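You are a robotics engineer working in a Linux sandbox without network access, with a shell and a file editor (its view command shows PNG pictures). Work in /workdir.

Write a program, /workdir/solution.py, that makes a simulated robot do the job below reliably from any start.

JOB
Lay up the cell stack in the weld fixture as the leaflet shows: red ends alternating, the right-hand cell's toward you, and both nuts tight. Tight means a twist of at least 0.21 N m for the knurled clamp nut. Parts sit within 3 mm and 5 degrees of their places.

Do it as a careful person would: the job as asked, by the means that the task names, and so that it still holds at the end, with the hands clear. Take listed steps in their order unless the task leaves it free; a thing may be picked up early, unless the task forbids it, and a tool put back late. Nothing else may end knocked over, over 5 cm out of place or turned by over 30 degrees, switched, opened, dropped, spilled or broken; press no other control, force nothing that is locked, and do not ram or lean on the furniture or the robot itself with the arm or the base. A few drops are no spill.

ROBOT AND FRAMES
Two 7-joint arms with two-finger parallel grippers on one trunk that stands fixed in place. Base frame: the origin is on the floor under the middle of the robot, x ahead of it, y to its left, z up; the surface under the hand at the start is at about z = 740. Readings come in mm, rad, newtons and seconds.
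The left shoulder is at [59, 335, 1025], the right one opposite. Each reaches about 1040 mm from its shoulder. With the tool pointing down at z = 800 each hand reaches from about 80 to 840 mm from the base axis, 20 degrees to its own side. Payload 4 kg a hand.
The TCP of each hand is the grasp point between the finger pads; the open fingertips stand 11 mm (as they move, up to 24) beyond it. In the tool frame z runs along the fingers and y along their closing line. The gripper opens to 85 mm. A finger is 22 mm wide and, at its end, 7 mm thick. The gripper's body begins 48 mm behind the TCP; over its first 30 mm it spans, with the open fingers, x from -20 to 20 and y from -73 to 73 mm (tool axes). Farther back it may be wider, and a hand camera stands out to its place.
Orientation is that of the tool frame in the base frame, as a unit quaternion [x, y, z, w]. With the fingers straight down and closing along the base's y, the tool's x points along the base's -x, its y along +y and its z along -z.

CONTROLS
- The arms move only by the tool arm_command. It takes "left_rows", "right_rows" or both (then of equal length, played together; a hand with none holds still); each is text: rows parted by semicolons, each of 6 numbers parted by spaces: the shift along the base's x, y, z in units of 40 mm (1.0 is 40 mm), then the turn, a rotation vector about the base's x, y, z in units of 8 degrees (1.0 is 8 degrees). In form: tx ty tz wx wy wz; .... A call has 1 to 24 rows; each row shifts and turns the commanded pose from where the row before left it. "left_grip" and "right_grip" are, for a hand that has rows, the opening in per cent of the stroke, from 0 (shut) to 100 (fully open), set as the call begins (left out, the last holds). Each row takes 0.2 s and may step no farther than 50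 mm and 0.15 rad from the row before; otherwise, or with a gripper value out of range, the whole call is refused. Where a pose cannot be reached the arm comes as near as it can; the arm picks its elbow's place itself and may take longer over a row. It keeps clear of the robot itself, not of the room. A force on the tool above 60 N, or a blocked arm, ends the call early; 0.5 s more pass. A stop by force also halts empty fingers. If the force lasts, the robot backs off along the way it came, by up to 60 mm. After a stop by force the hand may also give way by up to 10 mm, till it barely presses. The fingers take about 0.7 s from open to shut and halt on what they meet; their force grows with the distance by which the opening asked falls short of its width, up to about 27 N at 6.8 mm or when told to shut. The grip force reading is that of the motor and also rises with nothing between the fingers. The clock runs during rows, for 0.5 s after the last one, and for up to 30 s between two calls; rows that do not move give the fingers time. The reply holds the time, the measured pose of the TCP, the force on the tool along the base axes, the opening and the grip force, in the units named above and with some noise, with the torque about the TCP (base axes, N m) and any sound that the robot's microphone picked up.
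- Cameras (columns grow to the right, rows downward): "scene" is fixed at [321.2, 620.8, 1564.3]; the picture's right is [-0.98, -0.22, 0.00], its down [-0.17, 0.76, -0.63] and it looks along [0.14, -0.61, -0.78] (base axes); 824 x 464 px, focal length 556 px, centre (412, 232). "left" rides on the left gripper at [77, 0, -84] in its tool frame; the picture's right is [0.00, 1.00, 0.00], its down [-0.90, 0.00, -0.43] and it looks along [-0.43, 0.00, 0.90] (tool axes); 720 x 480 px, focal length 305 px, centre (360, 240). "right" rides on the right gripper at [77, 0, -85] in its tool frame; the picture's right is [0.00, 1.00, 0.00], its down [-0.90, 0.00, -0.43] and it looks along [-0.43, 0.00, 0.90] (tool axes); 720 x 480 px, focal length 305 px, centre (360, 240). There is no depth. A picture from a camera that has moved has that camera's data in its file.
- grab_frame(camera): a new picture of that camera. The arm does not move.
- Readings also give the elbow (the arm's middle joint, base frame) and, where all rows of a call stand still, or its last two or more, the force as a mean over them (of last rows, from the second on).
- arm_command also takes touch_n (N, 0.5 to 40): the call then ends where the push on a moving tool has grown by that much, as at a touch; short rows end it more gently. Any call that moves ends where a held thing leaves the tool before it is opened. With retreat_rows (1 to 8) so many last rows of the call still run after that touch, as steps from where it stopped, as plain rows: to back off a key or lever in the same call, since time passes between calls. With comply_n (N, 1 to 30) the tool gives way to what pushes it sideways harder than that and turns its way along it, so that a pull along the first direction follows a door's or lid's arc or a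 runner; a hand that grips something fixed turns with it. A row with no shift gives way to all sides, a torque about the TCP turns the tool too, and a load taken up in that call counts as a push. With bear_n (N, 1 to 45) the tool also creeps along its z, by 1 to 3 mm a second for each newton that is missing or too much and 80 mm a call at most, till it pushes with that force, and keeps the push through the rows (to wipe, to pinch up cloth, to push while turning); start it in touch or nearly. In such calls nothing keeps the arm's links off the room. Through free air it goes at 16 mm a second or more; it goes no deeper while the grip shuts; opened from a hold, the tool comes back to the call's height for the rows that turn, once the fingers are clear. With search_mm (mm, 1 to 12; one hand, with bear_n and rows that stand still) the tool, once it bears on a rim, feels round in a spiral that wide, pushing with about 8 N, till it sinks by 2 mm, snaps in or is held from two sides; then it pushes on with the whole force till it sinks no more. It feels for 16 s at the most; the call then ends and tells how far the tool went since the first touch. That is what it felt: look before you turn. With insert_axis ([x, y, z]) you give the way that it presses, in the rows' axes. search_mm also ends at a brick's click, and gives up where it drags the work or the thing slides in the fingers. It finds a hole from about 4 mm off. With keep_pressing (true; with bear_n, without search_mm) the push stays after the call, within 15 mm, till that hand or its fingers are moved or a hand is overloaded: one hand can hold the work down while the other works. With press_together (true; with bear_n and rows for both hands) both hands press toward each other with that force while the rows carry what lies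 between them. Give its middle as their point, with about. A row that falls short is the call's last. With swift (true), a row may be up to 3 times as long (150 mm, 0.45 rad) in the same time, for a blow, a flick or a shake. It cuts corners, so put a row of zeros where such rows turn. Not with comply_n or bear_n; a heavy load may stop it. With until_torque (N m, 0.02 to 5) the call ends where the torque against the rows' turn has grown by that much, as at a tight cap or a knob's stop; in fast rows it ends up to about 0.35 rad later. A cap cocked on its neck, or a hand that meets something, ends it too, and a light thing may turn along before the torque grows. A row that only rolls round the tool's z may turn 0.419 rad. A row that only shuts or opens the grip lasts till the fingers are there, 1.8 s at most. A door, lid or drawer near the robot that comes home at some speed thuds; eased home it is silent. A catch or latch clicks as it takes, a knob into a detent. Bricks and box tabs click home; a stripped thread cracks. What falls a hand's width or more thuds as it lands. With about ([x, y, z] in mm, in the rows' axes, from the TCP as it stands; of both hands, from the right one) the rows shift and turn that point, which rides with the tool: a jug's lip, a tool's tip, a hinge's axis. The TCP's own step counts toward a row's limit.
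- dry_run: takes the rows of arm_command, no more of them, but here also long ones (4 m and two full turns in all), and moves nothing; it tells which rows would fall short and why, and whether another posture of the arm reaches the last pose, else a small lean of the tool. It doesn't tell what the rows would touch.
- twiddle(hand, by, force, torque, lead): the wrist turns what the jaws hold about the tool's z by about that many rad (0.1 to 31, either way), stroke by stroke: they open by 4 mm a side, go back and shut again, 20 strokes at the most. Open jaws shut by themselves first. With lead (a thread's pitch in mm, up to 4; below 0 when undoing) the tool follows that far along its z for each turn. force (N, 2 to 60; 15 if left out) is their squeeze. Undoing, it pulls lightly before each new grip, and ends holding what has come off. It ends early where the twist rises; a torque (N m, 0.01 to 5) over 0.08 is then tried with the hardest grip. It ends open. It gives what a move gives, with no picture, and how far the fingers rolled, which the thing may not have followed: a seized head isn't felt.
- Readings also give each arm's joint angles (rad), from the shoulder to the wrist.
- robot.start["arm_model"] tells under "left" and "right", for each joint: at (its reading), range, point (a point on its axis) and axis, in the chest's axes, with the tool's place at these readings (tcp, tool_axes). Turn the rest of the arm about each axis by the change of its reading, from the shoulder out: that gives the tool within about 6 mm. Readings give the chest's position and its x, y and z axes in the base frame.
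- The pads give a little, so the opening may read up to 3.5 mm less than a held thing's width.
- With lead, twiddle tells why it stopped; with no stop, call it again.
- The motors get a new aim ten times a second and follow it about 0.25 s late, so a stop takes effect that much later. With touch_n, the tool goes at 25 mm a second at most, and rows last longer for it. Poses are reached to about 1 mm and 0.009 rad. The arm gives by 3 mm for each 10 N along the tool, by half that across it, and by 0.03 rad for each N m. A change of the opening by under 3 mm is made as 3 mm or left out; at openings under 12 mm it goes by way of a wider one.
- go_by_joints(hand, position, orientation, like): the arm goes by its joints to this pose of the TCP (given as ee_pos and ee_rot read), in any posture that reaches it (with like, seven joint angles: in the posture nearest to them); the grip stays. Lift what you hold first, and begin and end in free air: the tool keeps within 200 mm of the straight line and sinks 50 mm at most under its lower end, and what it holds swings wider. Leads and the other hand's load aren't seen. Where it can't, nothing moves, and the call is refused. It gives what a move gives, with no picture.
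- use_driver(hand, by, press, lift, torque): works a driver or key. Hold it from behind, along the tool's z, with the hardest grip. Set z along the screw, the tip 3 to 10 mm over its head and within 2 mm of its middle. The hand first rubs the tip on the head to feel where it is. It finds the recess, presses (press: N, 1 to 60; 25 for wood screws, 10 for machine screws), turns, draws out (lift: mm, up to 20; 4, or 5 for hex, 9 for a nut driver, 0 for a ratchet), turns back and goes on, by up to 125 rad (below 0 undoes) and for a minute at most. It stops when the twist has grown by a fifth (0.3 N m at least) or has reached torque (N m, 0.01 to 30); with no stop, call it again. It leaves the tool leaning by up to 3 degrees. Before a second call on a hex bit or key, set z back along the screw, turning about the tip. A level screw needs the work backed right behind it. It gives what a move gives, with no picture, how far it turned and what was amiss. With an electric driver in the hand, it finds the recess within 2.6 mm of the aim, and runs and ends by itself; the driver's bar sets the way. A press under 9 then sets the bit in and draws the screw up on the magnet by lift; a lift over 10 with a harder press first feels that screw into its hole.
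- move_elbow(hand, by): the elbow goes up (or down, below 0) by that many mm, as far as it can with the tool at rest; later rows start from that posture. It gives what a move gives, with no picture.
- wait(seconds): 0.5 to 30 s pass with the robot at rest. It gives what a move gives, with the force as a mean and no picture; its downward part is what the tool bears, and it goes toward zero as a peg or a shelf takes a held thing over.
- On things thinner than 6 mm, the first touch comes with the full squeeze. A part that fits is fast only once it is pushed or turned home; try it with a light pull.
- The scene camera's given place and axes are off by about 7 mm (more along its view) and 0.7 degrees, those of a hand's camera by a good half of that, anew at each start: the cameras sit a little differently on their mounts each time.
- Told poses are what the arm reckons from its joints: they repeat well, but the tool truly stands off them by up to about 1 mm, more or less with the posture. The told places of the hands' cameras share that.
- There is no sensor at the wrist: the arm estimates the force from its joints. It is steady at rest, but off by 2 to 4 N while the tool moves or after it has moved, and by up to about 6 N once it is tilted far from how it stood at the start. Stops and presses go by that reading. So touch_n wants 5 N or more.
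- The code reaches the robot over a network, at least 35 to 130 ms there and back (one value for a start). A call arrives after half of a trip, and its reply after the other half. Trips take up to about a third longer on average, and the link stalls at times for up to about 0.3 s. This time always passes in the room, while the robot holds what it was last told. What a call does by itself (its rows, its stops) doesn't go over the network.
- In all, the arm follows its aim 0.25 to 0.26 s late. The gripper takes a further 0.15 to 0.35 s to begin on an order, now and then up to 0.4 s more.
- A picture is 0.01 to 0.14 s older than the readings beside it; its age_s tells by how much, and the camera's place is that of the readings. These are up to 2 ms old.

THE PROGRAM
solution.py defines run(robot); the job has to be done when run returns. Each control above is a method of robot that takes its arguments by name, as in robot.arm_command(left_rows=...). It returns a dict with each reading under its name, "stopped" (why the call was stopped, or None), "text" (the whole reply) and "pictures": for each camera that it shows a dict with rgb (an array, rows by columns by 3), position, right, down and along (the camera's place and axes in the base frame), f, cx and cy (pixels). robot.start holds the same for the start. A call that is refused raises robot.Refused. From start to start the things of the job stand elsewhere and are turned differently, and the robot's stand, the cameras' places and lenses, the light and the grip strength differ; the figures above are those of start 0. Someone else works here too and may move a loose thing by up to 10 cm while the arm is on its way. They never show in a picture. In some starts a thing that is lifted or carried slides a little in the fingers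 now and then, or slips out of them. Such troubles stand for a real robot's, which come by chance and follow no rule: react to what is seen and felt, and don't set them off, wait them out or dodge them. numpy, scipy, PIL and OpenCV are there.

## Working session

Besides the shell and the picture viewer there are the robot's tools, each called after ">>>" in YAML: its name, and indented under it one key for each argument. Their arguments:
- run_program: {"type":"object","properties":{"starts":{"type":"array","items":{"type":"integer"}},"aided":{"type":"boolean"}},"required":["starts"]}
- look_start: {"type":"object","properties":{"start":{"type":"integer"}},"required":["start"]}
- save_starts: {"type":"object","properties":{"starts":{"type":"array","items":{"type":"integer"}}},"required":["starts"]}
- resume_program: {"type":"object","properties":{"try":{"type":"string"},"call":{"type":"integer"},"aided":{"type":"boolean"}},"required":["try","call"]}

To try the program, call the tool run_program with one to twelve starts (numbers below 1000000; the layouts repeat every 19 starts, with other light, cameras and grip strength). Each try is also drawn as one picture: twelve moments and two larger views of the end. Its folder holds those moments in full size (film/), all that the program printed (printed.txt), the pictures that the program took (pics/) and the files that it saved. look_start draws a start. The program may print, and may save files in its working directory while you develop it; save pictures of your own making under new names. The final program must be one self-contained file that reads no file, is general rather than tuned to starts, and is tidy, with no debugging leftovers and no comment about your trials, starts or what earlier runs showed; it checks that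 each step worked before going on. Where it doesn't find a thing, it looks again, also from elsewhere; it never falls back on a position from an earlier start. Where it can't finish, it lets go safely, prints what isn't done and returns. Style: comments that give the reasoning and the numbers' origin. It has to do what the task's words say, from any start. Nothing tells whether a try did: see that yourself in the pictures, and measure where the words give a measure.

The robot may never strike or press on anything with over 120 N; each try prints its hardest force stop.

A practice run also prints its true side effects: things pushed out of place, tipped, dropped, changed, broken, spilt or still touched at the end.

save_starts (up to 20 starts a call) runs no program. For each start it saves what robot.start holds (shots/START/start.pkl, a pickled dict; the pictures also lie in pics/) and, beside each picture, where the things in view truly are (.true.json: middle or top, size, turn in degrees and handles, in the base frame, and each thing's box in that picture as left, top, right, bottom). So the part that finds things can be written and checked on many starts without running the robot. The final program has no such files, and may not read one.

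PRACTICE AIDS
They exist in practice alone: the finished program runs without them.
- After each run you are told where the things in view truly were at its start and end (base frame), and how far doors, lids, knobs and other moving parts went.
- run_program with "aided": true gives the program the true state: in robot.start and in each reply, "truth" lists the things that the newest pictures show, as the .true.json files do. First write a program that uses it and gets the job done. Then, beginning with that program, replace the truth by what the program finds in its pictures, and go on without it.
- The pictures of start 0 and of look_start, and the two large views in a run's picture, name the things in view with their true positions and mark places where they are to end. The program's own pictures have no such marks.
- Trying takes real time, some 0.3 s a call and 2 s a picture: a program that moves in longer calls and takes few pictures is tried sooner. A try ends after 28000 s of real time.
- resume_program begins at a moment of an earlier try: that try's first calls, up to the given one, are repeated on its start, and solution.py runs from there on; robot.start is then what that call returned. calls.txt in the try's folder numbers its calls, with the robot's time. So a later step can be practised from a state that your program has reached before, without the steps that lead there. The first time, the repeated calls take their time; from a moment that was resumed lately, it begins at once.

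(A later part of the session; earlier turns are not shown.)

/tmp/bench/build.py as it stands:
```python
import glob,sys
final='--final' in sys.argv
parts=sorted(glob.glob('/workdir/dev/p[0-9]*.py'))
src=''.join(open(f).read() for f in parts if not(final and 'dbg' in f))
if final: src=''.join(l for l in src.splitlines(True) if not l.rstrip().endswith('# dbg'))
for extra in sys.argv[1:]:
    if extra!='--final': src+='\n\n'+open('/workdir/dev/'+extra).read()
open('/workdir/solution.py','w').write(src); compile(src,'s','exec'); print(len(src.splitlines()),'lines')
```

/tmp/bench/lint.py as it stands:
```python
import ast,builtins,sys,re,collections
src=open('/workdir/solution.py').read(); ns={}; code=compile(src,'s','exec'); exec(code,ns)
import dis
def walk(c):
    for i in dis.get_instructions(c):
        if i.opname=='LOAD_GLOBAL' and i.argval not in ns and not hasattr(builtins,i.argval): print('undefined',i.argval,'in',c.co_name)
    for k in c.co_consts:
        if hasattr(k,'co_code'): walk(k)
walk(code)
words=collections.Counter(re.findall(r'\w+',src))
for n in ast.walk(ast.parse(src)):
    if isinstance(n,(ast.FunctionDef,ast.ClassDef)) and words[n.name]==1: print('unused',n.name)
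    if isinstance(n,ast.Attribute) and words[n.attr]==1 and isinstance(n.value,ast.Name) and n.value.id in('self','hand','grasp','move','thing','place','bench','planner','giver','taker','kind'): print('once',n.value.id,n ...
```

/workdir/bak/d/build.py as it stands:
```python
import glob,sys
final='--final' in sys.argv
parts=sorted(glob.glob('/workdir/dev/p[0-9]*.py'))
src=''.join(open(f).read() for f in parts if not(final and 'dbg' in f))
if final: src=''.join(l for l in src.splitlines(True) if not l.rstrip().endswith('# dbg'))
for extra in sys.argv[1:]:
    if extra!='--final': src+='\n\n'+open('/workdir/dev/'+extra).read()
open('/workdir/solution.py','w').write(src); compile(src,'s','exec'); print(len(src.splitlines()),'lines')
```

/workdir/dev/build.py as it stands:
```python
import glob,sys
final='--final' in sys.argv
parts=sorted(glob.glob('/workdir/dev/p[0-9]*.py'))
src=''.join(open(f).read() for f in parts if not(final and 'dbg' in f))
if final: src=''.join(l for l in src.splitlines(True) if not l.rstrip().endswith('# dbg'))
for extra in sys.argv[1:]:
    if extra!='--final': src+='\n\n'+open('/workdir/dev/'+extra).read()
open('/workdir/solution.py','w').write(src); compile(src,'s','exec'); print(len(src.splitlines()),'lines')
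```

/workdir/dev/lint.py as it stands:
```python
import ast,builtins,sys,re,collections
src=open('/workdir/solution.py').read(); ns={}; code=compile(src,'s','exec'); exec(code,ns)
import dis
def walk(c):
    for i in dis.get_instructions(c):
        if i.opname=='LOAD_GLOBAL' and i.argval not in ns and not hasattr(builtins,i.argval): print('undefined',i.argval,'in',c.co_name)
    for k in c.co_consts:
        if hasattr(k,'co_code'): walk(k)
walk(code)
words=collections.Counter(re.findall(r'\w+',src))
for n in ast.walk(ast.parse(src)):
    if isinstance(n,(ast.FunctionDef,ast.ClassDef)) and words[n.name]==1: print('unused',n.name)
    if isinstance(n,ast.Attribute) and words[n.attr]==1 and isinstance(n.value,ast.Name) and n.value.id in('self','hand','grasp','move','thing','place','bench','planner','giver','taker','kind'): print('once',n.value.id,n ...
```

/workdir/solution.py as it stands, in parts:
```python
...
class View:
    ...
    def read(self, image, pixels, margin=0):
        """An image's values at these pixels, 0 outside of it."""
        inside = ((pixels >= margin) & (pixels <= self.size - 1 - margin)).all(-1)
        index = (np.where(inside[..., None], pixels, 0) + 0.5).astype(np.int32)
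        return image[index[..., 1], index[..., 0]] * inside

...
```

>>> run_program:
  starts: [247,250,255,261,264,268]

```text
start 247: the program ran to its end; ended at 1292 s after 586 calls; force stops 0; side effects: none; picture: runs/049_start247/film.png
truly, at the start (base frame, mm): prismatic cell middle [632.0, 242.0, 793.0], turned -90.0 degrees; prismatic cell middle [632.0, 184.0, 793.0], turned -90.0 degrees; prismatic cell middle [632.0, 126.0, 793.0], turned -90.0 degrees; prismatic cell middle [632.0, 68.0, 793.0], turned -90.0 degrees; pressure plate middle [642.0, -295.0, 788.0], turned -90.0 degrees; pressure plate middle [642.0, -455.0, 788.0], turned -90.0 degrees; insulating separator middle [642.0, -334.0, 786.0], turned -90.0 degrees; insulating separator middle [642.0, -376.0, 786.0], turned -90.0 degrees; insulating separator middle [642.0, -414.0, 786.0], turned -90.0 degrees; busbar carrier middle [460.0, -378.0, 753.0], turned -84.0 degrees; bridge busbar middle [610.0, 348.0, 750.0], turned 39.0 degrees; bridge busbar middle [417.0, 140.0, 750.0], turned -61.0 degrees; bridge busbar middle [411.0, 274.0, 750.0], turned -160.0 degrees; black pole lug middle [503.0, 74.0, 751.0], turned 20.0 degrees; red pole lug middle [395.0, 18.0, 751.0], turned -57.0 degrees; knurled clamp nut middle [446.0, -43.0, 748.0], turned -20.0 degrees
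truly, at the end (base frame, mm): prismatic cell middle [598.0, -69.0, 801.0], turned -90.0 degrees; prismatic cell middle [598.0, -130.0, 801.0], turned -90.0 degrees; prismatic cell middle [596.0, -161.0, 801.0], turned 90.0 degrees; prismatic cell middle [597.0, -99.0, 801.0], turned 90.0 degrees; pressure plate middle [597.0, -51.0, 796.0], turned -90.0 degrees; pressure plate middle [597.0, -178.0, 796.0], turned -90.0 degrees; insulating separator middle [596.0, -114.0, 794.0], turned -90.0 degrees; insulating separator middle [597.0, -84.0, 794.0], turned -90.0 degrees; insulating separator middle [598.0, -145.0, 794.0], turned -90.0 degrees; busbar carrier middle [597.0, -115.0, 858.0], turned -90.0 degrees; bridge busbar middle [542.0, -116.0, 859.0], turned 90.0 degrees; bridge busbar middle [652.0, -85.0, 859.0], turned -90.0 degrees; bridge busbar middle [652.0, -145.0, 859.0], turned -90.0 degrees; black pole lug middle [543.0, -68.0, 860.0], turned 90.0 degrees; red pole lug middle [542.0, -161.0, 860.0], turned -89.0 degrees; knurled clamp nut middle [597.0, -19.0, 862.0], turned -122.0 degrees
Trouble: the clamp nut is no longer where it was
The stack is laid up and both nuts are tight.

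start 250: the program ran to its end; ended at 1574 s after 737 calls; force stops 0; side effects: none; picture: runs/049_start250/film.png
truly, at the start (base frame, mm): prismatic cell middle [653.0, 318.0, 791.0], turned 174.0 degrees; prismatic cell middle [632.0, 184.0, 793.0], turned -90.0 degrees; prismatic cell middle [632.0, 126.0, 793.0], turned -90.0 degrees; prismatic cell middle [632.0, 68.0, 793.0], turned -90.0 degrees; pressure plate middle [642.0, -295.0, 788.0], turned -90.0 degrees; pressure plate middle [642.0, -455.0, 788.0], turned -90.0 degrees; insulating separator middle [642.0, -334.0, 786.0], turned -90.0 degrees; insulating separator middle [642.0, -376.0, 786.0], turned -90.0 degrees; insulating separator middle [642.0, -414.0, 786.0], turned -90.0 degrees; busbar carrier middle [466.0, -401.0, 753.0], turned -89.0 degrees; bridge busbar middle [489.0, 216.0, 750.0], turned 20.0 degrees; bridge busbar middle [406.0, 59.0, 750.0], turned 169.0 degrees; bridge busbar middle [405.0, 129.0, 750.0], turned -77.0 degrees; black pole lug middle [510.0, 81.0, 751.0], turned 120.0 degrees; red pole lug middle [707.0, 10.0, 751.0], turned -170.0 degrees; knurled clamp nut middle [434.0, -60.0, 748.0], turned -125.0 degrees
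truly, at the end (base frame, mm): prismatic cell middle [597.0, -69.0, 801.0], turned -90.0 degrees; prismatic cell middle [596.0, -130.0, 801.0], turned -90.0 degrees; prismatic cell middle [596.0, -161.0, 801.0], turned 90.0 degrees; prismatic cell middle [596.0, -100.0, 801.0], turned 90.0 degrees; pressure plate middle [597.0, -51.0, 796.0], turned -90.0 degrees; pressure plate middle [597.0, -179.0, 796.0], turned -90.0 degrees; insulating separator middle [597.0, -115.0, 794.0], turned -90.0 degrees; insulating separator middle [597.0, -84.0, 794.0], turned -90.0 degrees; insulating separator middle [597.0, -145.0, 794.0], turned -90.0 degrees; busbar carrier middle [597.0, -115.0, 858.0], turned -90.0 degrees; bridge busbar middle [542.0, -116.0, 859.0], turned 90.0 degrees; bridge busbar middle [651.0, -145.0, 859.0], turned 90.0 degrees; bridge busbar middle [652.0, -85.0, 859.0], turned -90.0 degrees; black pole lug middle [542.0, -70.0, 860.0], turned 92.0 degrees; red pole lug middle [542.0, -161.0, 860.0], turned -90.0 degrees; knurled clamp nut middle [597.0, -19.0, 862.0], turned 132.0 degrees
Trouble: the separator slipped out of the fingers
Trouble: the cell slipped out of the fingers
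Trouble: the cell slipped out of the fingers
Trouble: the cell slipped out of the fingers
Trouble: the bridge busbar slipped out of the fingers
The stack is laid up and both nuts are tight.

start 255: the program ran to its end; ended at 1818 s after 802 calls; force stops 0; side effects: none; picture: runs/049_start255/film.png
truly, at the start (base frame, mm): prismatic cell middle [877.0, 253.0, 787.0], turned 88.0 degrees; prismatic cell middle [682.0, 234.0, 793.0], turned -90.0 degrees; prismatic cell middle [682.0, 176.0, 793.0], turned -90.0 degrees; prismatic cell middle [682.0, 118.0, 793.0], turned -90.0 degrees; pressure plate middle [692.0, -245.0, 788.0], turned -90.0 degrees; pressure plate middle [692.0, -405.0, 788.0], turned -90.0 degrees; insulating separator middle [692.0, -283.0, 786.0], turned -90.0 degrees; insulating separator middle [692.0, -326.0, 786.0], turned -90.0 degrees; insulating separator middle [692.0, -363.0, 786.0], turned -90.0 degrees; busbar carrier middle [501.0, -356.0, 753.0], turned 87.0 degrees; bridge busbar middle [486.0, 121.0, 750.0], turned 39.0 degrees; bridge busbar middle [768.0, 57.0, 750.0], turned -110.0 degrees; bridge busbar middle [489.0, -81.0, 750.0], turned -24.0 degrees; black pole lug middle [546.0, 97.0, 751.0], turned 38.0 degrees; red pole lug middle [427.0, 181.0, 751.0], turned -84.0 degrees; knurled clamp nut middle [476.0, 48.0, 748.0], turned -4.0 degrees
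truly, at the end (base frame, mm): prismatic cell middle [648.0, -80.0, 801.0], turned -90.0 degrees; prismatic cell middle [647.0, -50.0, 801.0], turned 90.0 degrees; prismatic cell middle [647.0, -19.0, 801.0], turned -90.0 degrees; pressure plate middle [647.0, -1.0, 796.0], turned -90.0 degrees; pressure plate middle [648.0, -128.0, 796.0], turned -90.0 degrees; insulating separator middle [648.0, -65.0, 794.0], turned -90.0 degrees; insulating separator middle [648.0, -95.0, 794.0], turned -90.0 degrees; insulating separator middle [647.0, -34.0, 794.0], turned -90.0 degrees; busbar carrier middle [647.0, -64.0, 858.0], turned -90.0 degrees; bridge busbar middle [703.0, -95.0, 859.0], turned 90.0 degrees; bridge busbar middle [703.0, -34.0, 859.0], turned 90.0 degrees; bridge busbar middle [593.0, -64.0, 859.0], turned -90.0 degrees; black pole lug middle [593.0, -19.0, 860.0], turned 91.0 degrees; red pole lug middle [593.0, -109.0, 860.0], turned -89.0 degrees; knurled clamp nut middle [647.0, 31.0, 862.0], turned -106.0 degrees; knurled clamp nut middle [647.0, -161.0, 862.0], turned -26.0 degrees
Trouble: the separator slipped out of the fingers
Trouble: the cell slipped out of the fingers
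Trouble: the cell had to be pushed from where it lay
Trouble: the cell slipped out of the fingers
The stack is laid up and both nuts are tight.

start 261: the program ran to its end; ended at 1521 s after 700 calls; force stops 0; side effects: none; picture: runs/049_start261/film.png
truly, at the start (base frame, mm): prismatic cell middle [394.0, 266.0, 787.0], turned -91.0 degrees; prismatic cell middle [582.0, 234.0, 793.0], turned -90.0 degrees; prismatic cell middle [582.0, 176.0, 793.0], turned -90.0 degrees; prismatic cell middle [582.0, 118.0, 793.0], turned -90.0 degrees; pressure plate middle [592.0, -245.0, 788.0], turned -90.0 degrees; pressure plate middle [592.0, -405.0, 788.0], turned -90.0 degrees; insulating separator middle [592.0, -284.0, 786.0], turned -90.0 degrees; insulating separator middle [592.0, -326.0, 786.0], turned -90.0 degrees; insulating separator middle [592.0, -364.0, 786.0], turned -90.0 degrees; busbar carrier middle [416.0, -391.0, 753.0], turned -91.0 degrees; bridge busbar middle [348.0, 70.0, 750.0], turned -126.0 degrees; bridge busbar middle [703.0, 383.0, 750.0], turned 176.0 degrees; bridge busbar middle [419.0, 119.0, 750.0], turned 35.0 degrees; black pole lug middle [424.0, 215.0, 751.0], turned -22.0 degrees; red pole lug middle [404.0, -9.0, 751.0], turned -177.0 degrees; knurled clamp nut middle [381.0, -84.0, 748.0], turned 112.0 degrees
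truly, at the end (base frame, mm): prismatic cell middle [546.0, -81.0, 801.0], turned -90.0 degrees; prismatic cell middle [546.0, -19.0, 801.0], turned -90.0 degrees; prismatic cell middle [546.0, -111.0, 801.0], turned 90.0 degrees; prismatic cell middle [548.0, -50.0, 801.0], turned 90.0 degrees; pressure plate middle [547.0, -1.0, 796.0], turned -90.0 degrees; pressure plate middle [547.0, -128.0, 796.0], turned -90.0 degrees; insulating separator middle [547.0, -65.0, 794.0], turned -90.0 degrees; insulating separator middle [548.0, -35.0, 794.0], turned -90.0 degrees; insulating separator middle [548.0, -96.0, 794.0], turned -90.0 degrees; busbar carrier middle [547.0, -65.0, 858.0], turned -90.0 degrees; bridge busbar middle [602.0, -95.0, 859.0], turned -91.0 degrees; bridge busbar middle [493.0, -65.0, 859.0], turned 89.0 degrees; bridge busbar middle [603.0, -35.0, 859.0], turned 89.0 degrees; black pole lug middle [493.0, -19.0, 860.0], turned -91.0 degrees; red pole lug middle [492.0, -111.0, 860.0], turned 90.0 degrees; knurled clamp nut middle [547.0, -161.0, 862.0], turned 18.0 degrees
Trouble: the separator slipped out of the fingers
Trouble: the cell slipped out of the fingers
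Trouble: the bridge busbar slipped out of the fingers
Trouble: the bridge busbar is no longer where it was
The stack is laid up and both nuts are tight.

start 264: the program ran to its end; ended at 1349 s after 590 calls; force stops 0; side effects: none; picture: runs/049_start264/film.png
truly, at the start (base frame, mm): prismatic cell middle [426.0, 279.0, 787.0], turned -64.0 degrees; prismatic cell middle [482.0, 134.0, 793.0], turned -90.0 degrees; prismatic cell middle [482.0, 76.0, 793.0], turned -90.0 degrees; prismatic cell middle [482.0, 18.0, 793.0], turned -90.0 degrees; pressure plate middle [492.0, -345.0, 788.0], turned -90.0 degrees; pressure plate middle [492.0, -505.0, 788.0], turned -90.0 degrees; insulating separator middle [492.0, -384.0, 786.0], turned -90.0 degrees; insulating separator middle [492.0, -426.0, 786.0], turned -90.0 degrees; insulating separator middle [492.0, -464.0, 786.0], turned -90.0 degrees; busbar carrier middle [289.0, -408.0, 753.0], turned -91.0 degrees; bridge busbar middle [299.0, 175.0, 750.0], turned -67.0 degrees; bridge busbar middle [249.0, 58.0, 750.0], turned 82.0 degrees; bridge busbar middle [343.0, 17.0, 750.0], turned 66.0 degrees; black pole lug middle [616.0, 66.0, 751.0], turned 14.0 degrees; red pole lug middle [599.0, -167.0, 751.0], turned 68.0 degrees; knurled clamp nut middle [287.0, -130.0, 748.0], turned -161.0 degrees
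truly, at the end (base frame, mm): prismatic cell middle [446.0, -120.0, 801.0], turned -90.0 degrees; prismatic cell middle [447.0, -180.0, 801.0], turned -90.0 degrees; prismatic cell middle [446.0, -211.0, 801.0], turned 90.0 degrees; prismatic cell middle [447.0, -150.0, 801.0], turned 90.0 degrees; pressure plate middle [447.0, -101.0, 796.0], turned -90.0 degrees; pressure plate middle [446.0, -229.0, 796.0], turned -90.0 degrees; insulating separator middle [447.0, -165.0, 794.0], turned -90.0 degrees; insulating separator middle [447.0, -135.0, 794.0], turned -90.0 degrees; insulating separator middle [448.0, -196.0, 794.0], turned -90.0 degrees; busbar carrier middle [447.0, -165.0, 858.0], turned -90.0 degrees; bridge busbar middle [392.0, -166.0, 859.0], turned -90.0 degrees; bridge busbar middle [502.0, -195.0, 859.0], turned 90.0 degrees; bridge busbar middle [502.0, -135.0, 859.0], turned 90.0 degrees; black pole lug middle [392.0, -120.0, 860.0], turned 92.0 degrees; red pole lug middle [392.0, -211.0, 860.0], turned 88.0 degrees; knurled clamp nut middle [447.0, -261.0, 862.0], turned 109.0 degrees
Trouble: the bridge busbar is no longer where it was
The stack is laid up and both nuts are tight.

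start 268: the program ran to its end; ended at 1510 s after 669 calls; force stops 0; side effects: none; picture: runs/049_start268/film.png
truly, at the start (base frame, mm): prismatic cell middle [600.0, 392.0, 787.0], turned -77.0 degrees; prismatic cell middle [682.0, 234.0, 793.0], turned -90.0 degrees; prismatic cell middle [682.0, 176.0, 793.0], turned -90.0 degrees; prismatic cell middle [667.0, 74.0, 787.0], turned -90.0 degrees; pressure plate middle [692.0, -245.0, 788.0], turned -90.0 degrees; pressure plate middle [692.0, -405.0, 788.0], turned -90.0 degrees; insulating separator middle [692.0, -283.0, 786.0], turned -90.0 degrees; insulating separator middle [692.0, -326.0, 786.0], turned -90.0 degrees; insulating separator middle [692.0, -363.0, 786.0], turned -90.0 degrees; busbar carrier middle [495.0, -438.0, 753.0], turned -102.0 degrees; bridge busbar middle [524.0, 96.0, 750.0], turned -120.0 degrees; bridge busbar middle [466.0, 41.0, 750.0], turned 85.0 degrees; bridge busbar middle [786.0, -96.0, 750.0], turned 145.0 degrees; black pole lug middle [497.0, 201.0, 751.0], turned -24.0 degrees; red pole lug middle [455.0, 125.0, 751.0], turned -40.0 degrees; knurled clamp nut middle [515.0, -36.0, 748.0], turned -140.0 degrees
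truly, at the end (base frame, mm): prismatic cell middle [648.0, -49.0, 801.0], turned 90.0 degrees; prismatic cell middle [648.0, -80.0, 801.0], turned -90.0 degrees; prismatic cell middle [647.0, -110.0, 801.0], turned 90.0 degrees; prismatic cell middle [648.0, -20.0, 801.0], turned -90.0 degrees; pressure plate middle [646.0, -1.0, 796.0], turned -90.0 degrees; pressure plate middle [646.0, -128.0, 796.0], turned -90.0 degrees; insulating separator middle [647.0, -64.0, 794.0], turned -90.0 degrees; insulating separator middle [647.0, -35.0, 794.0], turned -90.0 degrees; insulating separator middle [647.0, -95.0, 794.0], turned -90.0 degrees; busbar carrier middle [647.0, -65.0, 858.0], turned -90.0 degrees; bridge busbar middle [703.0, -95.0, 859.0], turned -90.0 degrees; bridge busbar middle [703.0, -35.0, 859.0], turned 90.0 degrees; bridge busbar middle [593.0, -65.0, 859.0], turned -90.0 degrees; black pole lug middle [593.0, -20.0, 860.0], turned -90.0 degrees; red pole lug middle [592.0, -111.0, 860.0], turned -89.0 degrees; knurled clamp nut middle [647.0, -161.0, 862.0], turned 23.0 degrees
Trouble: the fingers did not shut on the bridge busbar as they should
The stack is laid up and both nuts are tight.
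```

```bash
cd /workdir/dev; python3 build.py --final; grep -n "dbg\|log(\|TRUTH" ../solution.py; tail -20 ../solution.py; wc ../solution.py; python3 lint.py; python3 -c "import ast;ast.parse(open('/workdir/solution.py').read())"; grep -n "open(\|import " ../solution.py
```

```text
2597 lines
581:# Ranges of log(red / green), log(blue / green) and log(brightest / 128), taken from samples
613:        # trades red for blue, and leaves log(green / red) + log(green / blue) at about 0.41.
615:        red, green, blue = np.log(some.T + 1)
669:            red, green, blue = cv2.split(np.log(np.where(self.burnt, self.image.max(2, keepdims=True), self.image) + 4))
670:            tones = (red - green, blue - green, np.maximum(np.maximum(red, green), blue) - math.log(132))
            if troubles > MOST_TROUBLES or self.in_vain > 2:
                break
        raise Trouble('a step could not be finished')

    def do(self):
        try:
            self.survey()
            for step in self.steps:
                self.work(step)
        except Trouble as trouble:
            print('Giving up:', trouble)
        for hand in self.hands:
            with contextlib.suppress(Trouble):
                self.park(hand)
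        left = [place.name for place in self.places if not place.move]
        print('Not in place: ' + ', '.join(left) if left else 'The stack is laid up and both nuts are tight.')


def run(robot):
    Job(robot).do()
  2597  18454 139141 ../solution.py
unused run
11:import collections
12:import contextlib
13:import copy
14:import functools
15:import itertools
16:import math
18:import cv2
19:import numpy as np
20:from scipy.spatial.transform import Rotation
```

>>> run_program:
  starts: [300,301,302,303,304,305]
  aided: false

```text
start 300: the program ran to its end; ended at 1326 s after 579 calls; force stops 0; side effects: none; picture: runs/050_start300/film.png
truly, at the start (base frame, mm): prismatic cell middle [510.0, 474.0, 791.0], turned -15.0 degrees; prismatic cell middle [482.0, 334.0, 793.0], turned -90.0 degrees; prismatic cell middle [482.0, 276.0, 793.0], turned -90.0 degrees; prismatic cell middle [482.0, 218.0, 793.0], turned -90.0 degrees; pressure plate middle [492.0, -145.0, 788.0], turned -90.0 degrees; pressure plate middle [492.0, -305.0, 788.0], turned -90.0 degrees; insulating separator middle [492.0, -184.0, 786.0], turned -90.0 degrees; insulating separator middle [492.0, -226.0, 786.0], turned -90.0 degrees; insulating separator middle [492.0, -264.0, 786.0], turned -90.0 degrees; busbar carrier middle [312.0, -161.0, 753.0], turned 94.0 degrees; bridge busbar middle [332.0, 370.0, 750.0], turned -1.0 degrees; bridge busbar middle [274.0, 140.0, 750.0], turned 134.0 degrees; bridge busbar middle [291.0, 248.0, 750.0], turned 113.0 degrees; black pole lug middle [590.0, 93.0, 751.0], turned 86.0 degrees; red pole lug middle [359.0, 297.0, 751.0], turned -10.0 degrees; knurled clamp nut middle [326.0, 46.0, 748.0], turned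 -22.0 degrees
truly, at the end (base frame, mm): prismatic cell middle [446.0, 81.0, 801.0], turned -90.0 degrees; prismatic cell middle [448.0, 20.0, 801.0], turned -90.0 degrees; prismatic cell middle [448.0, -11.0, 801.0], turned 90.0 degrees; prismatic cell middle [447.0, 51.0, 801.0], turned 90.0 degrees; pressure plate middle [447.0, 99.0, 796.0], turned -90.0 degrees; pressure plate middle [447.0, -28.0, 796.0], turned -90.0 degrees; insulating separator middle [446.0, 35.0, 794.0], turned -90.0 degrees; insulating separator middle [447.0, 66.0, 794.0], turned -90.0 degrees; insulating separator middle [447.0, 5.0, 794.0], turned -90.0 degrees; busbar carrier middle [447.0, 36.0, 858.0], turned -90.0 degrees; bridge busbar middle [393.0, 36.0, 859.0], turned -90.0 degrees; bridge busbar middle [502.0, 66.0, 859.0], turned 90.0 degrees; bridge busbar middle [503.0, 6.0, 859.0], turned 89.0 degrees; black pole lug middle [393.0, 82.0, 860.0], turned 89.0 degrees; red pole lug middle [392.0, -10.0, 860.0], turned -91.0 degrees; knurled clamp nut middle [447.0, -61.0, 862.0], turned 72.0 degrees
The stack is laid up and both nuts are tight.

start 301: the program ran to its end; ended at 1316 s after 584 calls; force stops 0; side effects: none; picture: runs/050_start301/film.png
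truly, at the start (base frame, mm): prismatic cell middle [582.0, 292.0, 793.0], turned -90.0 degrees; prismatic cell middle [582.0, 234.0, 793.0], turned -90.0 degrees; prismatic cell middle [582.0, 176.0, 793.0], turned -90.0 degrees; prismatic cell middle [582.0, 118.0, 793.0], turned -90.0 degrees; pressure plate middle [592.0, -245.0, 788.0], turned -90.0 degrees; pressure plate middle [592.0, -405.0, 788.0], turned -90.0 degrees; insulating separator middle [592.0, -284.0, 786.0], turned -90.0 degrees; insulating separator middle [592.0, -326.0, 786.0], turned -90.0 degrees; insulating separator middle [592.0, -364.0, 786.0], turned -90.0 degrees; busbar carrier middle [403.0, -344.0, 753.0], turned -92.0 degrees; bridge busbar middle [677.0, 350.0, 750.0], turned 119.0 degrees; bridge busbar middle [363.0, 132.0, 750.0], turned 75.0 degrees; bridge busbar middle [456.0, 319.0, 750.0], turned 104.0 degrees; black pole lug middle [707.0, -75.0, 751.0], turned 20.0 degrees; red pole lug middle [356.0, -153.0, 751.0], turned 103.0 degrees; knurled clamp nut middle [372.0, -29.0, 748.0], turned 78.0 degrees
truly, at the end (base frame, mm): prismatic cell middle [547.0, -19.0, 801.0], turned -90.0 degrees; prismatic cell middle [547.0, -80.0, 801.0], turned -90.0 degrees; prismatic cell middle [548.0, -110.0, 801.0], turned 90.0 degrees; prismatic cell middle [547.0, -50.0, 801.0], turned 90.0 degrees; pressure plate middle [546.0, -1.0, 796.0], turned -90.0 degrees; pressure plate middle [547.0, -128.0, 796.0], turned -90.0 degrees; insulating separator middle [547.0, -65.0, 794.0], turned -90.0 degrees; insulating separator middle [548.0, -34.0, 794.0], turned -90.0 degrees; insulating separator middle [546.0, -95.0, 794.0], turned -90.0 degrees; busbar carrier middle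 [547.0, -65.0, 858.0], turned -90.0 degrees; bridge busbar middle [492.0, -65.0, 859.0], turned 90.0 degrees; bridge busbar middle [602.0, -34.0, 859.0], turned 89.0 degrees; bridge busbar middle [603.0, -95.0, 859.0], turned 90.0 degrees; black pole lug middle [492.0, -19.0, 860.0], turned 88.0 degrees; red pole lug middle [492.0, -110.0, 860.0], turned 90.0 degrees; knurled clamp nut middle [547.0, 31.0, 862.0], turned -21.0 degrees
The stack is laid up and both nuts are tight.

start 302: the program ran to its end; ended at 1438 s after 658 calls; force stops 0; side effects: none; picture: runs/050_start302/film.png
truly, at the start (base frame, mm): prismatic cell middle [426.0, 279.0, 787.0], turned -64.0 degrees; prismatic cell middle [482.0, 134.0, 793.0], turned -90.0 degrees; prismatic cell middle [482.0, 76.0, 793.0], turned -90.0 degrees; prismatic cell middle [482.0, 18.0, 793.0], turned -90.0 degrees; pressure plate middle [492.0, -345.0, 788.0], turned -90.0 degrees; pressure plate middle [492.0, -505.0, 788.0], turned -90.0 degrees; insulating separator middle [492.0, -384.0, 786.0], turned -90.0 degrees; insulating separator middle [492.0, -426.0, 786.0], turned -90.0 degrees; insulating separator middle [492.0, -464.0, 786.0], turned -90.0 degrees; busbar carrier middle [289.0, -408.0, 753.0], turned -91.0 degrees; bridge busbar middle [299.0, 175.0, 750.0], turned -67.0 degrees; bridge busbar middle [249.0, 58.0, 750.0], turned 82.0 degrees; bridge busbar middle [343.0, 17.0, 750.0], turned 66.0 degrees; black pole lug middle [616.0, 66.0, 751.0], turned 14.0 degrees; red pole lug middle [599.0, -167.0, 751.0], turned 68.0 degrees; knurled clamp nut middle [287.0, -130.0, 748.0], turned -161.0 degrees
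truly, at the end (base frame, mm): prismatic cell middle [446.0, -119.0, 801.0], turned -90.0 degrees; prismatic cell middle [448.0, -180.0, 801.0], turned -90.0 degrees; prismatic cell middle [448.0, -210.0, 801.0], turned 90.0 degrees; prismatic cell middle [447.0, -150.0, 801.0], turned 90.0 degrees; pressure plate middle [447.0, -102.0, 796.0], turned -90.0 degrees; pressure plate middle [447.0, -229.0, 796.0], turned -90.0 degrees; insulating separator middle [447.0, -165.0, 794.0], turned -90.0 degrees; insulating separator middle [447.0, -134.0, 794.0], turned -90.0 degrees; insulating separator middle [447.0, -195.0, 794.0], turned -90.0 degrees; busbar carrier middle [446.0, -165.0, 858.0], turned -90.0 degrees; bridge busbar middle [391.0, -165.0, 859.0], turned -90.0 degrees; bridge busbar middle [502.0, -195.0, 859.0], turned 90.0 degrees; bridge busbar middle [502.0, -135.0, 859.0], turned 90.0 degrees; black pole lug middle [392.0, -120.0, 860.0], turned 90.0 degrees; red pole lug middle [391.0, -211.0, 860.0], turned 88.0 degrees; knurled clamp nut middle [447.0, -69.0, 862.0], turned -172.0 degrees
Trouble: the clamp nut slipped out of the fingers
The stack is laid up and both nuts are tight.

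start 303: the program ran to its end; ended at 1303 s after 585 calls; force stops 0; side effects: none; picture: runs/050_start303/film.png
truly, at the start (base frame, mm): prismatic cell middle [417.0, 407.0, 787.0], turned -127.0 degrees; prismatic cell middle [532.0, 234.0, 793.0], turned -90.0 degrees; prismatic cell middle [532.0, 176.0, 793.0], turned -90.0 degrees; prismatic cell middle [532.0, 118.0, 793.0], turned -90.0 degrees; pressure plate middle [542.0, -245.0, 788.0], turned -90.0 degrees; pressure plate middle [542.0, -405.0, 788.0], turned -90.0 degrees; insulating separator middle [542.0, -284.0, 786.0], turned -90.0 degrees; insulating separator middle [542.0, -326.0, 786.0], turned -90.0 degrees; insulating separator middle [542.0, -364.0, 786.0], turned -90.0 degrees; busbar carrier middle [347.0, -301.0, 753.0], turned -90.0 degrees; bridge busbar middle [646.0, 360.0, 750.0], turned 66.0 degrees; bridge busbar middle [406.0, 178.0, 750.0], turned 171.0 degrees; bridge busbar middle [337.0, -65.0, 750.0], turned 83.0 degrees; black pole lug middle [289.0, 191.0, 751.0], turned 98.0 degrees; red pole lug middle [359.0, 233.0, 751.0], turned 20.0 degrees; knurled clamp nut middle [322.0, 66.0, 748.0], turned -62.0 degrees
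truly, at the end (base frame, mm): prismatic cell middle [496.0, -19.0, 801.0], turned -90.0 degrees; prismatic cell middle [496.0, -79.0, 801.0], turned -90.0 degrees; prismatic cell middle [498.0, -111.0, 801.0], turned 91.0 degrees; prismatic cell middle [497.0, -50.0, 801.0], turned 90.0 degrees; pressure plate middle [497.0, -1.0, 796.0], turned -90.0 degrees; pressure plate middle [497.0, -129.0, 796.0], turned -90.0 degrees; insulating separator middle [496.0, -65.0, 794.0], turned -90.0 degrees; insulating separator middle [497.0, -35.0, 794.0], turned -90.0 degrees; insulating separator middle [497.0, -95.0, 794.0], turned -90.0 degrees; busbar carrier middle [497.0, -64.0, 858.0], turned -90.0 degrees; bridge busbar middle [442.0, -64.0, 859.0], turned 90.0 degrees; bridge busbar middle [553.0, -96.0, 859.0], turned 89.0 degrees; bridge busbar middle [552.0, -34.0, 859.0], turned 89.0 degrees; black pole lug middle [442.0, -18.0, 860.0], turned 89.0 degrees; red pole lug middle [442.0, -109.0, 860.0], turned 90.0 degrees; knurled clamp nut middle [497.0, 31.0, 862.0], turned -160.0 degrees
The stack is laid up and both nuts are tight.

start 304: the program ran to its end; ended at 1452 s after 672 calls; force stops 0; side effects: none; picture: runs/050_start304/film.png
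truly, at the start (base frame, mm): prismatic cell middle [632.0, 242.0, 793.0], turned -90.0 degrees; prismatic cell middle [632.0, 184.0, 793.0], turned -90.0 degrees; prismatic cell middle [632.0, 126.0, 793.0], turned -90.0 degrees; prismatic cell middle [632.0, 68.0, 793.0], turned -90.0 degrees; pressure plate middle [642.0, -295.0, 788.0], turned -90.0 degrees; pressure plate middle [642.0, -455.0, 788.0], turned -90.0 degrees; insulating separator middle [642.0, -334.0, 786.0], turned -90.0 degrees; insulating separator middle [642.0, -376.0, 786.0], turned -90.0 degrees; insulating separator middle [642.0, -414.0, 786.0], turned -90.0 degrees; busbar carrier middle [460.0, -378.0, 753.0], turned -84.0 degrees; bridge busbar middle [610.0, 348.0, 750.0], turned 39.0 degrees; bridge busbar middle [417.0, 140.0, 750.0], turned -61.0 degrees; bridge busbar middle [411.0, 274.0, 750.0], turned -160.0 degrees; black pole lug middle [503.0, 74.0, 751.0], turned 20.0 degrees; red pole lug middle [395.0, 17.0, 751.0], turned -57.0 degrees; knurled clamp nut middle [446.0, -43.0, 748.0], turned -20.0 degrees
truly, at the end (base frame, mm): prismatic cell middle [596.0, -69.0, 801.0], turned -90.0 degrees; prismatic cell middle [598.0, -130.0, 801.0], turned -90.0 degrees; prismatic cell middle [598.0, -161.0, 801.0], turned 89.0 degrees; prismatic cell middle [597.0, -100.0, 801.0], turned 90.0 degrees; pressure plate middle [596.0, -52.0, 796.0], turned -90.0 degrees; pressure plate middle [597.0, -179.0, 796.0], turned -90.0 degrees; insulating separator middle [598.0, -115.0, 794.0], turned -90.0 degrees; insulating separator middle [597.0, -85.0, 794.0], turned -90.0 degrees; insulating separator middle [597.0, -145.0, 794.0], turned -90.0 degrees; busbar carrier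 middle [597.0, -115.0, 858.0], turned -90.0 degrees; bridge busbar middle [541.0, -115.0, 859.0], turned 90.0 degrees; bridge busbar middle [652.0, -85.0, 859.0], turned -90.0 degrees; bridge busbar middle [652.0, -145.0, 859.0], turned -90.0 degrees; black pole lug middle [542.0, -69.0, 860.0], turned 92.0 degrees; red pole lug middle [542.0, -161.0, 860.0], turned -89.0 degrees; knurled clamp nut middle [597.0, -19.0, 862.0], turned -118.0 degrees
Trouble: the busbar carrier is no longer where it was
The stack is laid up and both nuts are tight.

start 305: the program ran to its end; ended at 1289 s after 583 calls; force stops 0; side effects: none; picture: runs/050_start305/film.png
truly, at the start (base frame, mm): prismatic cell middle [554.0, 355.0, 792.0], turned -24.0 degrees; prismatic cell middle [532.0, 234.0, 793.0], turned -90.0 degrees; prismatic cell middle [532.0, 176.0, 793.0], turned -90.0 degrees; prismatic cell middle [532.0, 118.0, 793.0], turned -90.0 degrees; pressure plate middle [542.0, -245.0, 788.0], turned -90.0 degrees; pressure plate middle [542.0, -405.0, 788.0], turned -90.0 degrees; insulating separator middle [542.0, -284.0, 786.0], turned -90.0 degrees; insulating separator middle [542.0, -326.0, 786.0], turned -90.0 degrees; insulating separator middle [542.0, -364.0, 786.0], turned -90.0 degrees; busbar carrier middle [354.0, -333.0, 753.0], turned -93.0 degrees; bridge busbar middle [373.0, 255.0, 750.0], turned 132.0 degrees; bridge busbar middle [349.0, 101.0, 750.0], turned 25.0 degrees; bridge busbar middle [362.0, 159.0, 750.0], turned 17.0 degrees; black pole lug middle [286.0, -4.0, 751.0], turned 89.0 degrees; red pole lug middle [283.0, 212.0, 751.0], turned 40.0 degrees; knurled clamp nut middle [316.0, -98.0, 748.0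], turned 169.0 degrees
truly, at the end (base frame, mm): prismatic cell middle [496.0, -19.0, 801.0], turned -90.0 degrees; prismatic cell middle [496.0, -80.0, 801.0], turned -90.0 degrees; prismatic cell middle [498.0, -50.0, 801.0], turned 90.0 degrees; pressure plate middle [497.0, -1.0, 796.0], turned -90.0 degrees; pressure plate middle [497.0, -128.0, 796.0], turned -90.0 degrees; insulating separator middle [497.0, -65.0, 794.0], turned -90.0 degrees; insulating separator middle [497.0, -35.0, 794.0], turned -90.0 degrees; insulating separator middle [498.0, -96.0, 794.0], turned -90.0 degrees; busbar carrier middle [497.0, -65.0, 858.0], turned -90.0 degrees; bridge busbar middle [553.0, -34.0, 859.0], turned 90.0 degrees; bridge busbar middle [553.0, -96.0, 859.0], turned 90.0 degrees; bridge busbar middle [443.0, -65.0, 859.0], turned 90.0 degrees; black pole lug middle [442.0, -20.0, 860.0], turned 89.0 degrees; red pole lug middle [442.0, -111.0, 860.0], turned 89.0 degrees; knurled clamp nut middle [497.0, 31.0, 862.0], turned 65.0 degrees; hex key middle [522.0, 615.0, 796.0], turned 0.0 degrees
Trouble: the bridge busbar is no longer where it was
The stack is laid up and both nuts are tight.
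```

```bash
cd /workdir/dev; cat last.py; ls /workdir/runs/050_start300 /workdir/runs/050_start300/film
```

```text
# last hand picture of each run, side by side
import sys,glob,os,cv2,numpy as np
ims=[]
for run in sys.argv[1:]:
    F=sorted(glob.glob(f'/workdir/runs/{run}/pics/*.png'),key=lambda f:int(os.path.basename(f).split('_')[0]))
    im=cv2.imread(F[-5])[:400,90:630]; im=cv2.convertScaleAbs(im,alpha=min(2.0,110/im.mean()))
    cv2.putText(im,run,(5,18),0,0.55,(0,255,255),2); ims.append(im)
while len(ims)%3: ims.append(ims[0]*0)
cv2.imwrite('/workdir/v/m.png',np.vstack([np.hstack(ims[i:i+3]) for i in range(0,len(ims),3)]))
/workdir/runs/050_start300:
calls.txt
film
film.png
pics
printed.txt
solution.py

/workdir/runs/050_start300/film:
00_0s.png
01_38s.png
02_65s.png
03_135s.png
04_192s.png
05_268s.png
06_339s.png
07_482s.png
08_782s.png
09_1068s.png
10_1185s.png
11_1326s.png
```

View /workdir/runs/050_start300/film.png

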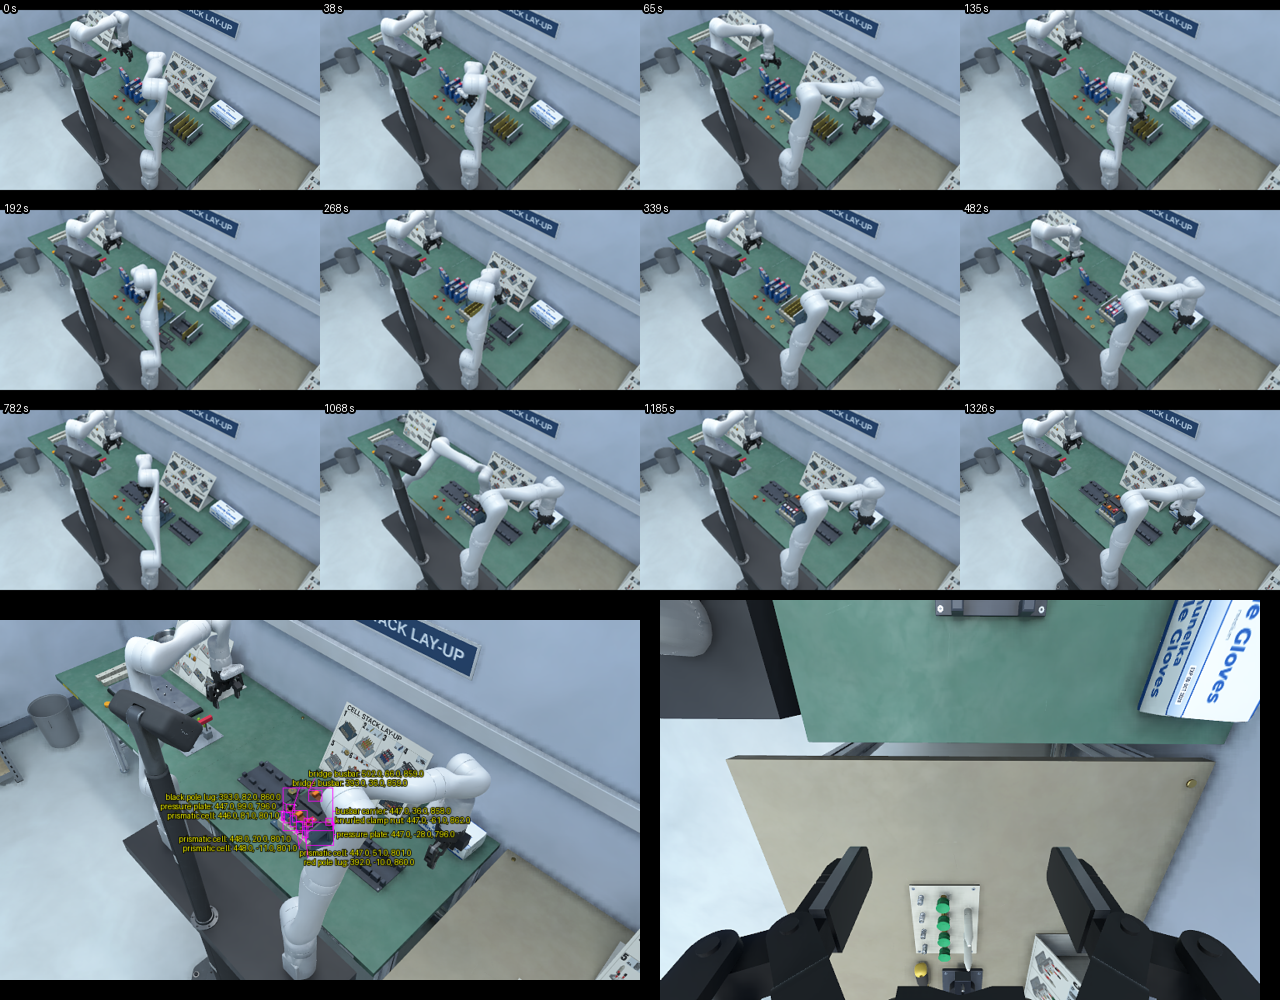

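```bash
cd /workdir/dev; python3 last.py 050_start300 050_start301 050_start302 050_start303 050_start304 050_start305; for s in 300 301 302 303 304 305; do ls /workdir/runs/050_start$s/pics/*.png | sort -t/ -k6 -n | tail -6 | xargs -n1 basename | tr '\n' ' '; echo; done
```

```text
618_left.png 620_left.png 624_right.png 626_right.png 628_right.png 630_right.png 
624_left.png 626_left.png 628_left.png 630_left.png 633_right.png 635_right.png 
701_right.png 703_right.png 705_right.png 707_right.png 710_left.png 712_left.png 
623_left.png 625_left.png 627_left.png 629_left.png 633_right.png 635_right.png 
713_left.png 715_left.png 718_right.png 720_right.png 722_right.png 724_right.png 
623_right.png 625_right.png 627_right.png 629_right.png 631_right.png 633_right.png 
```

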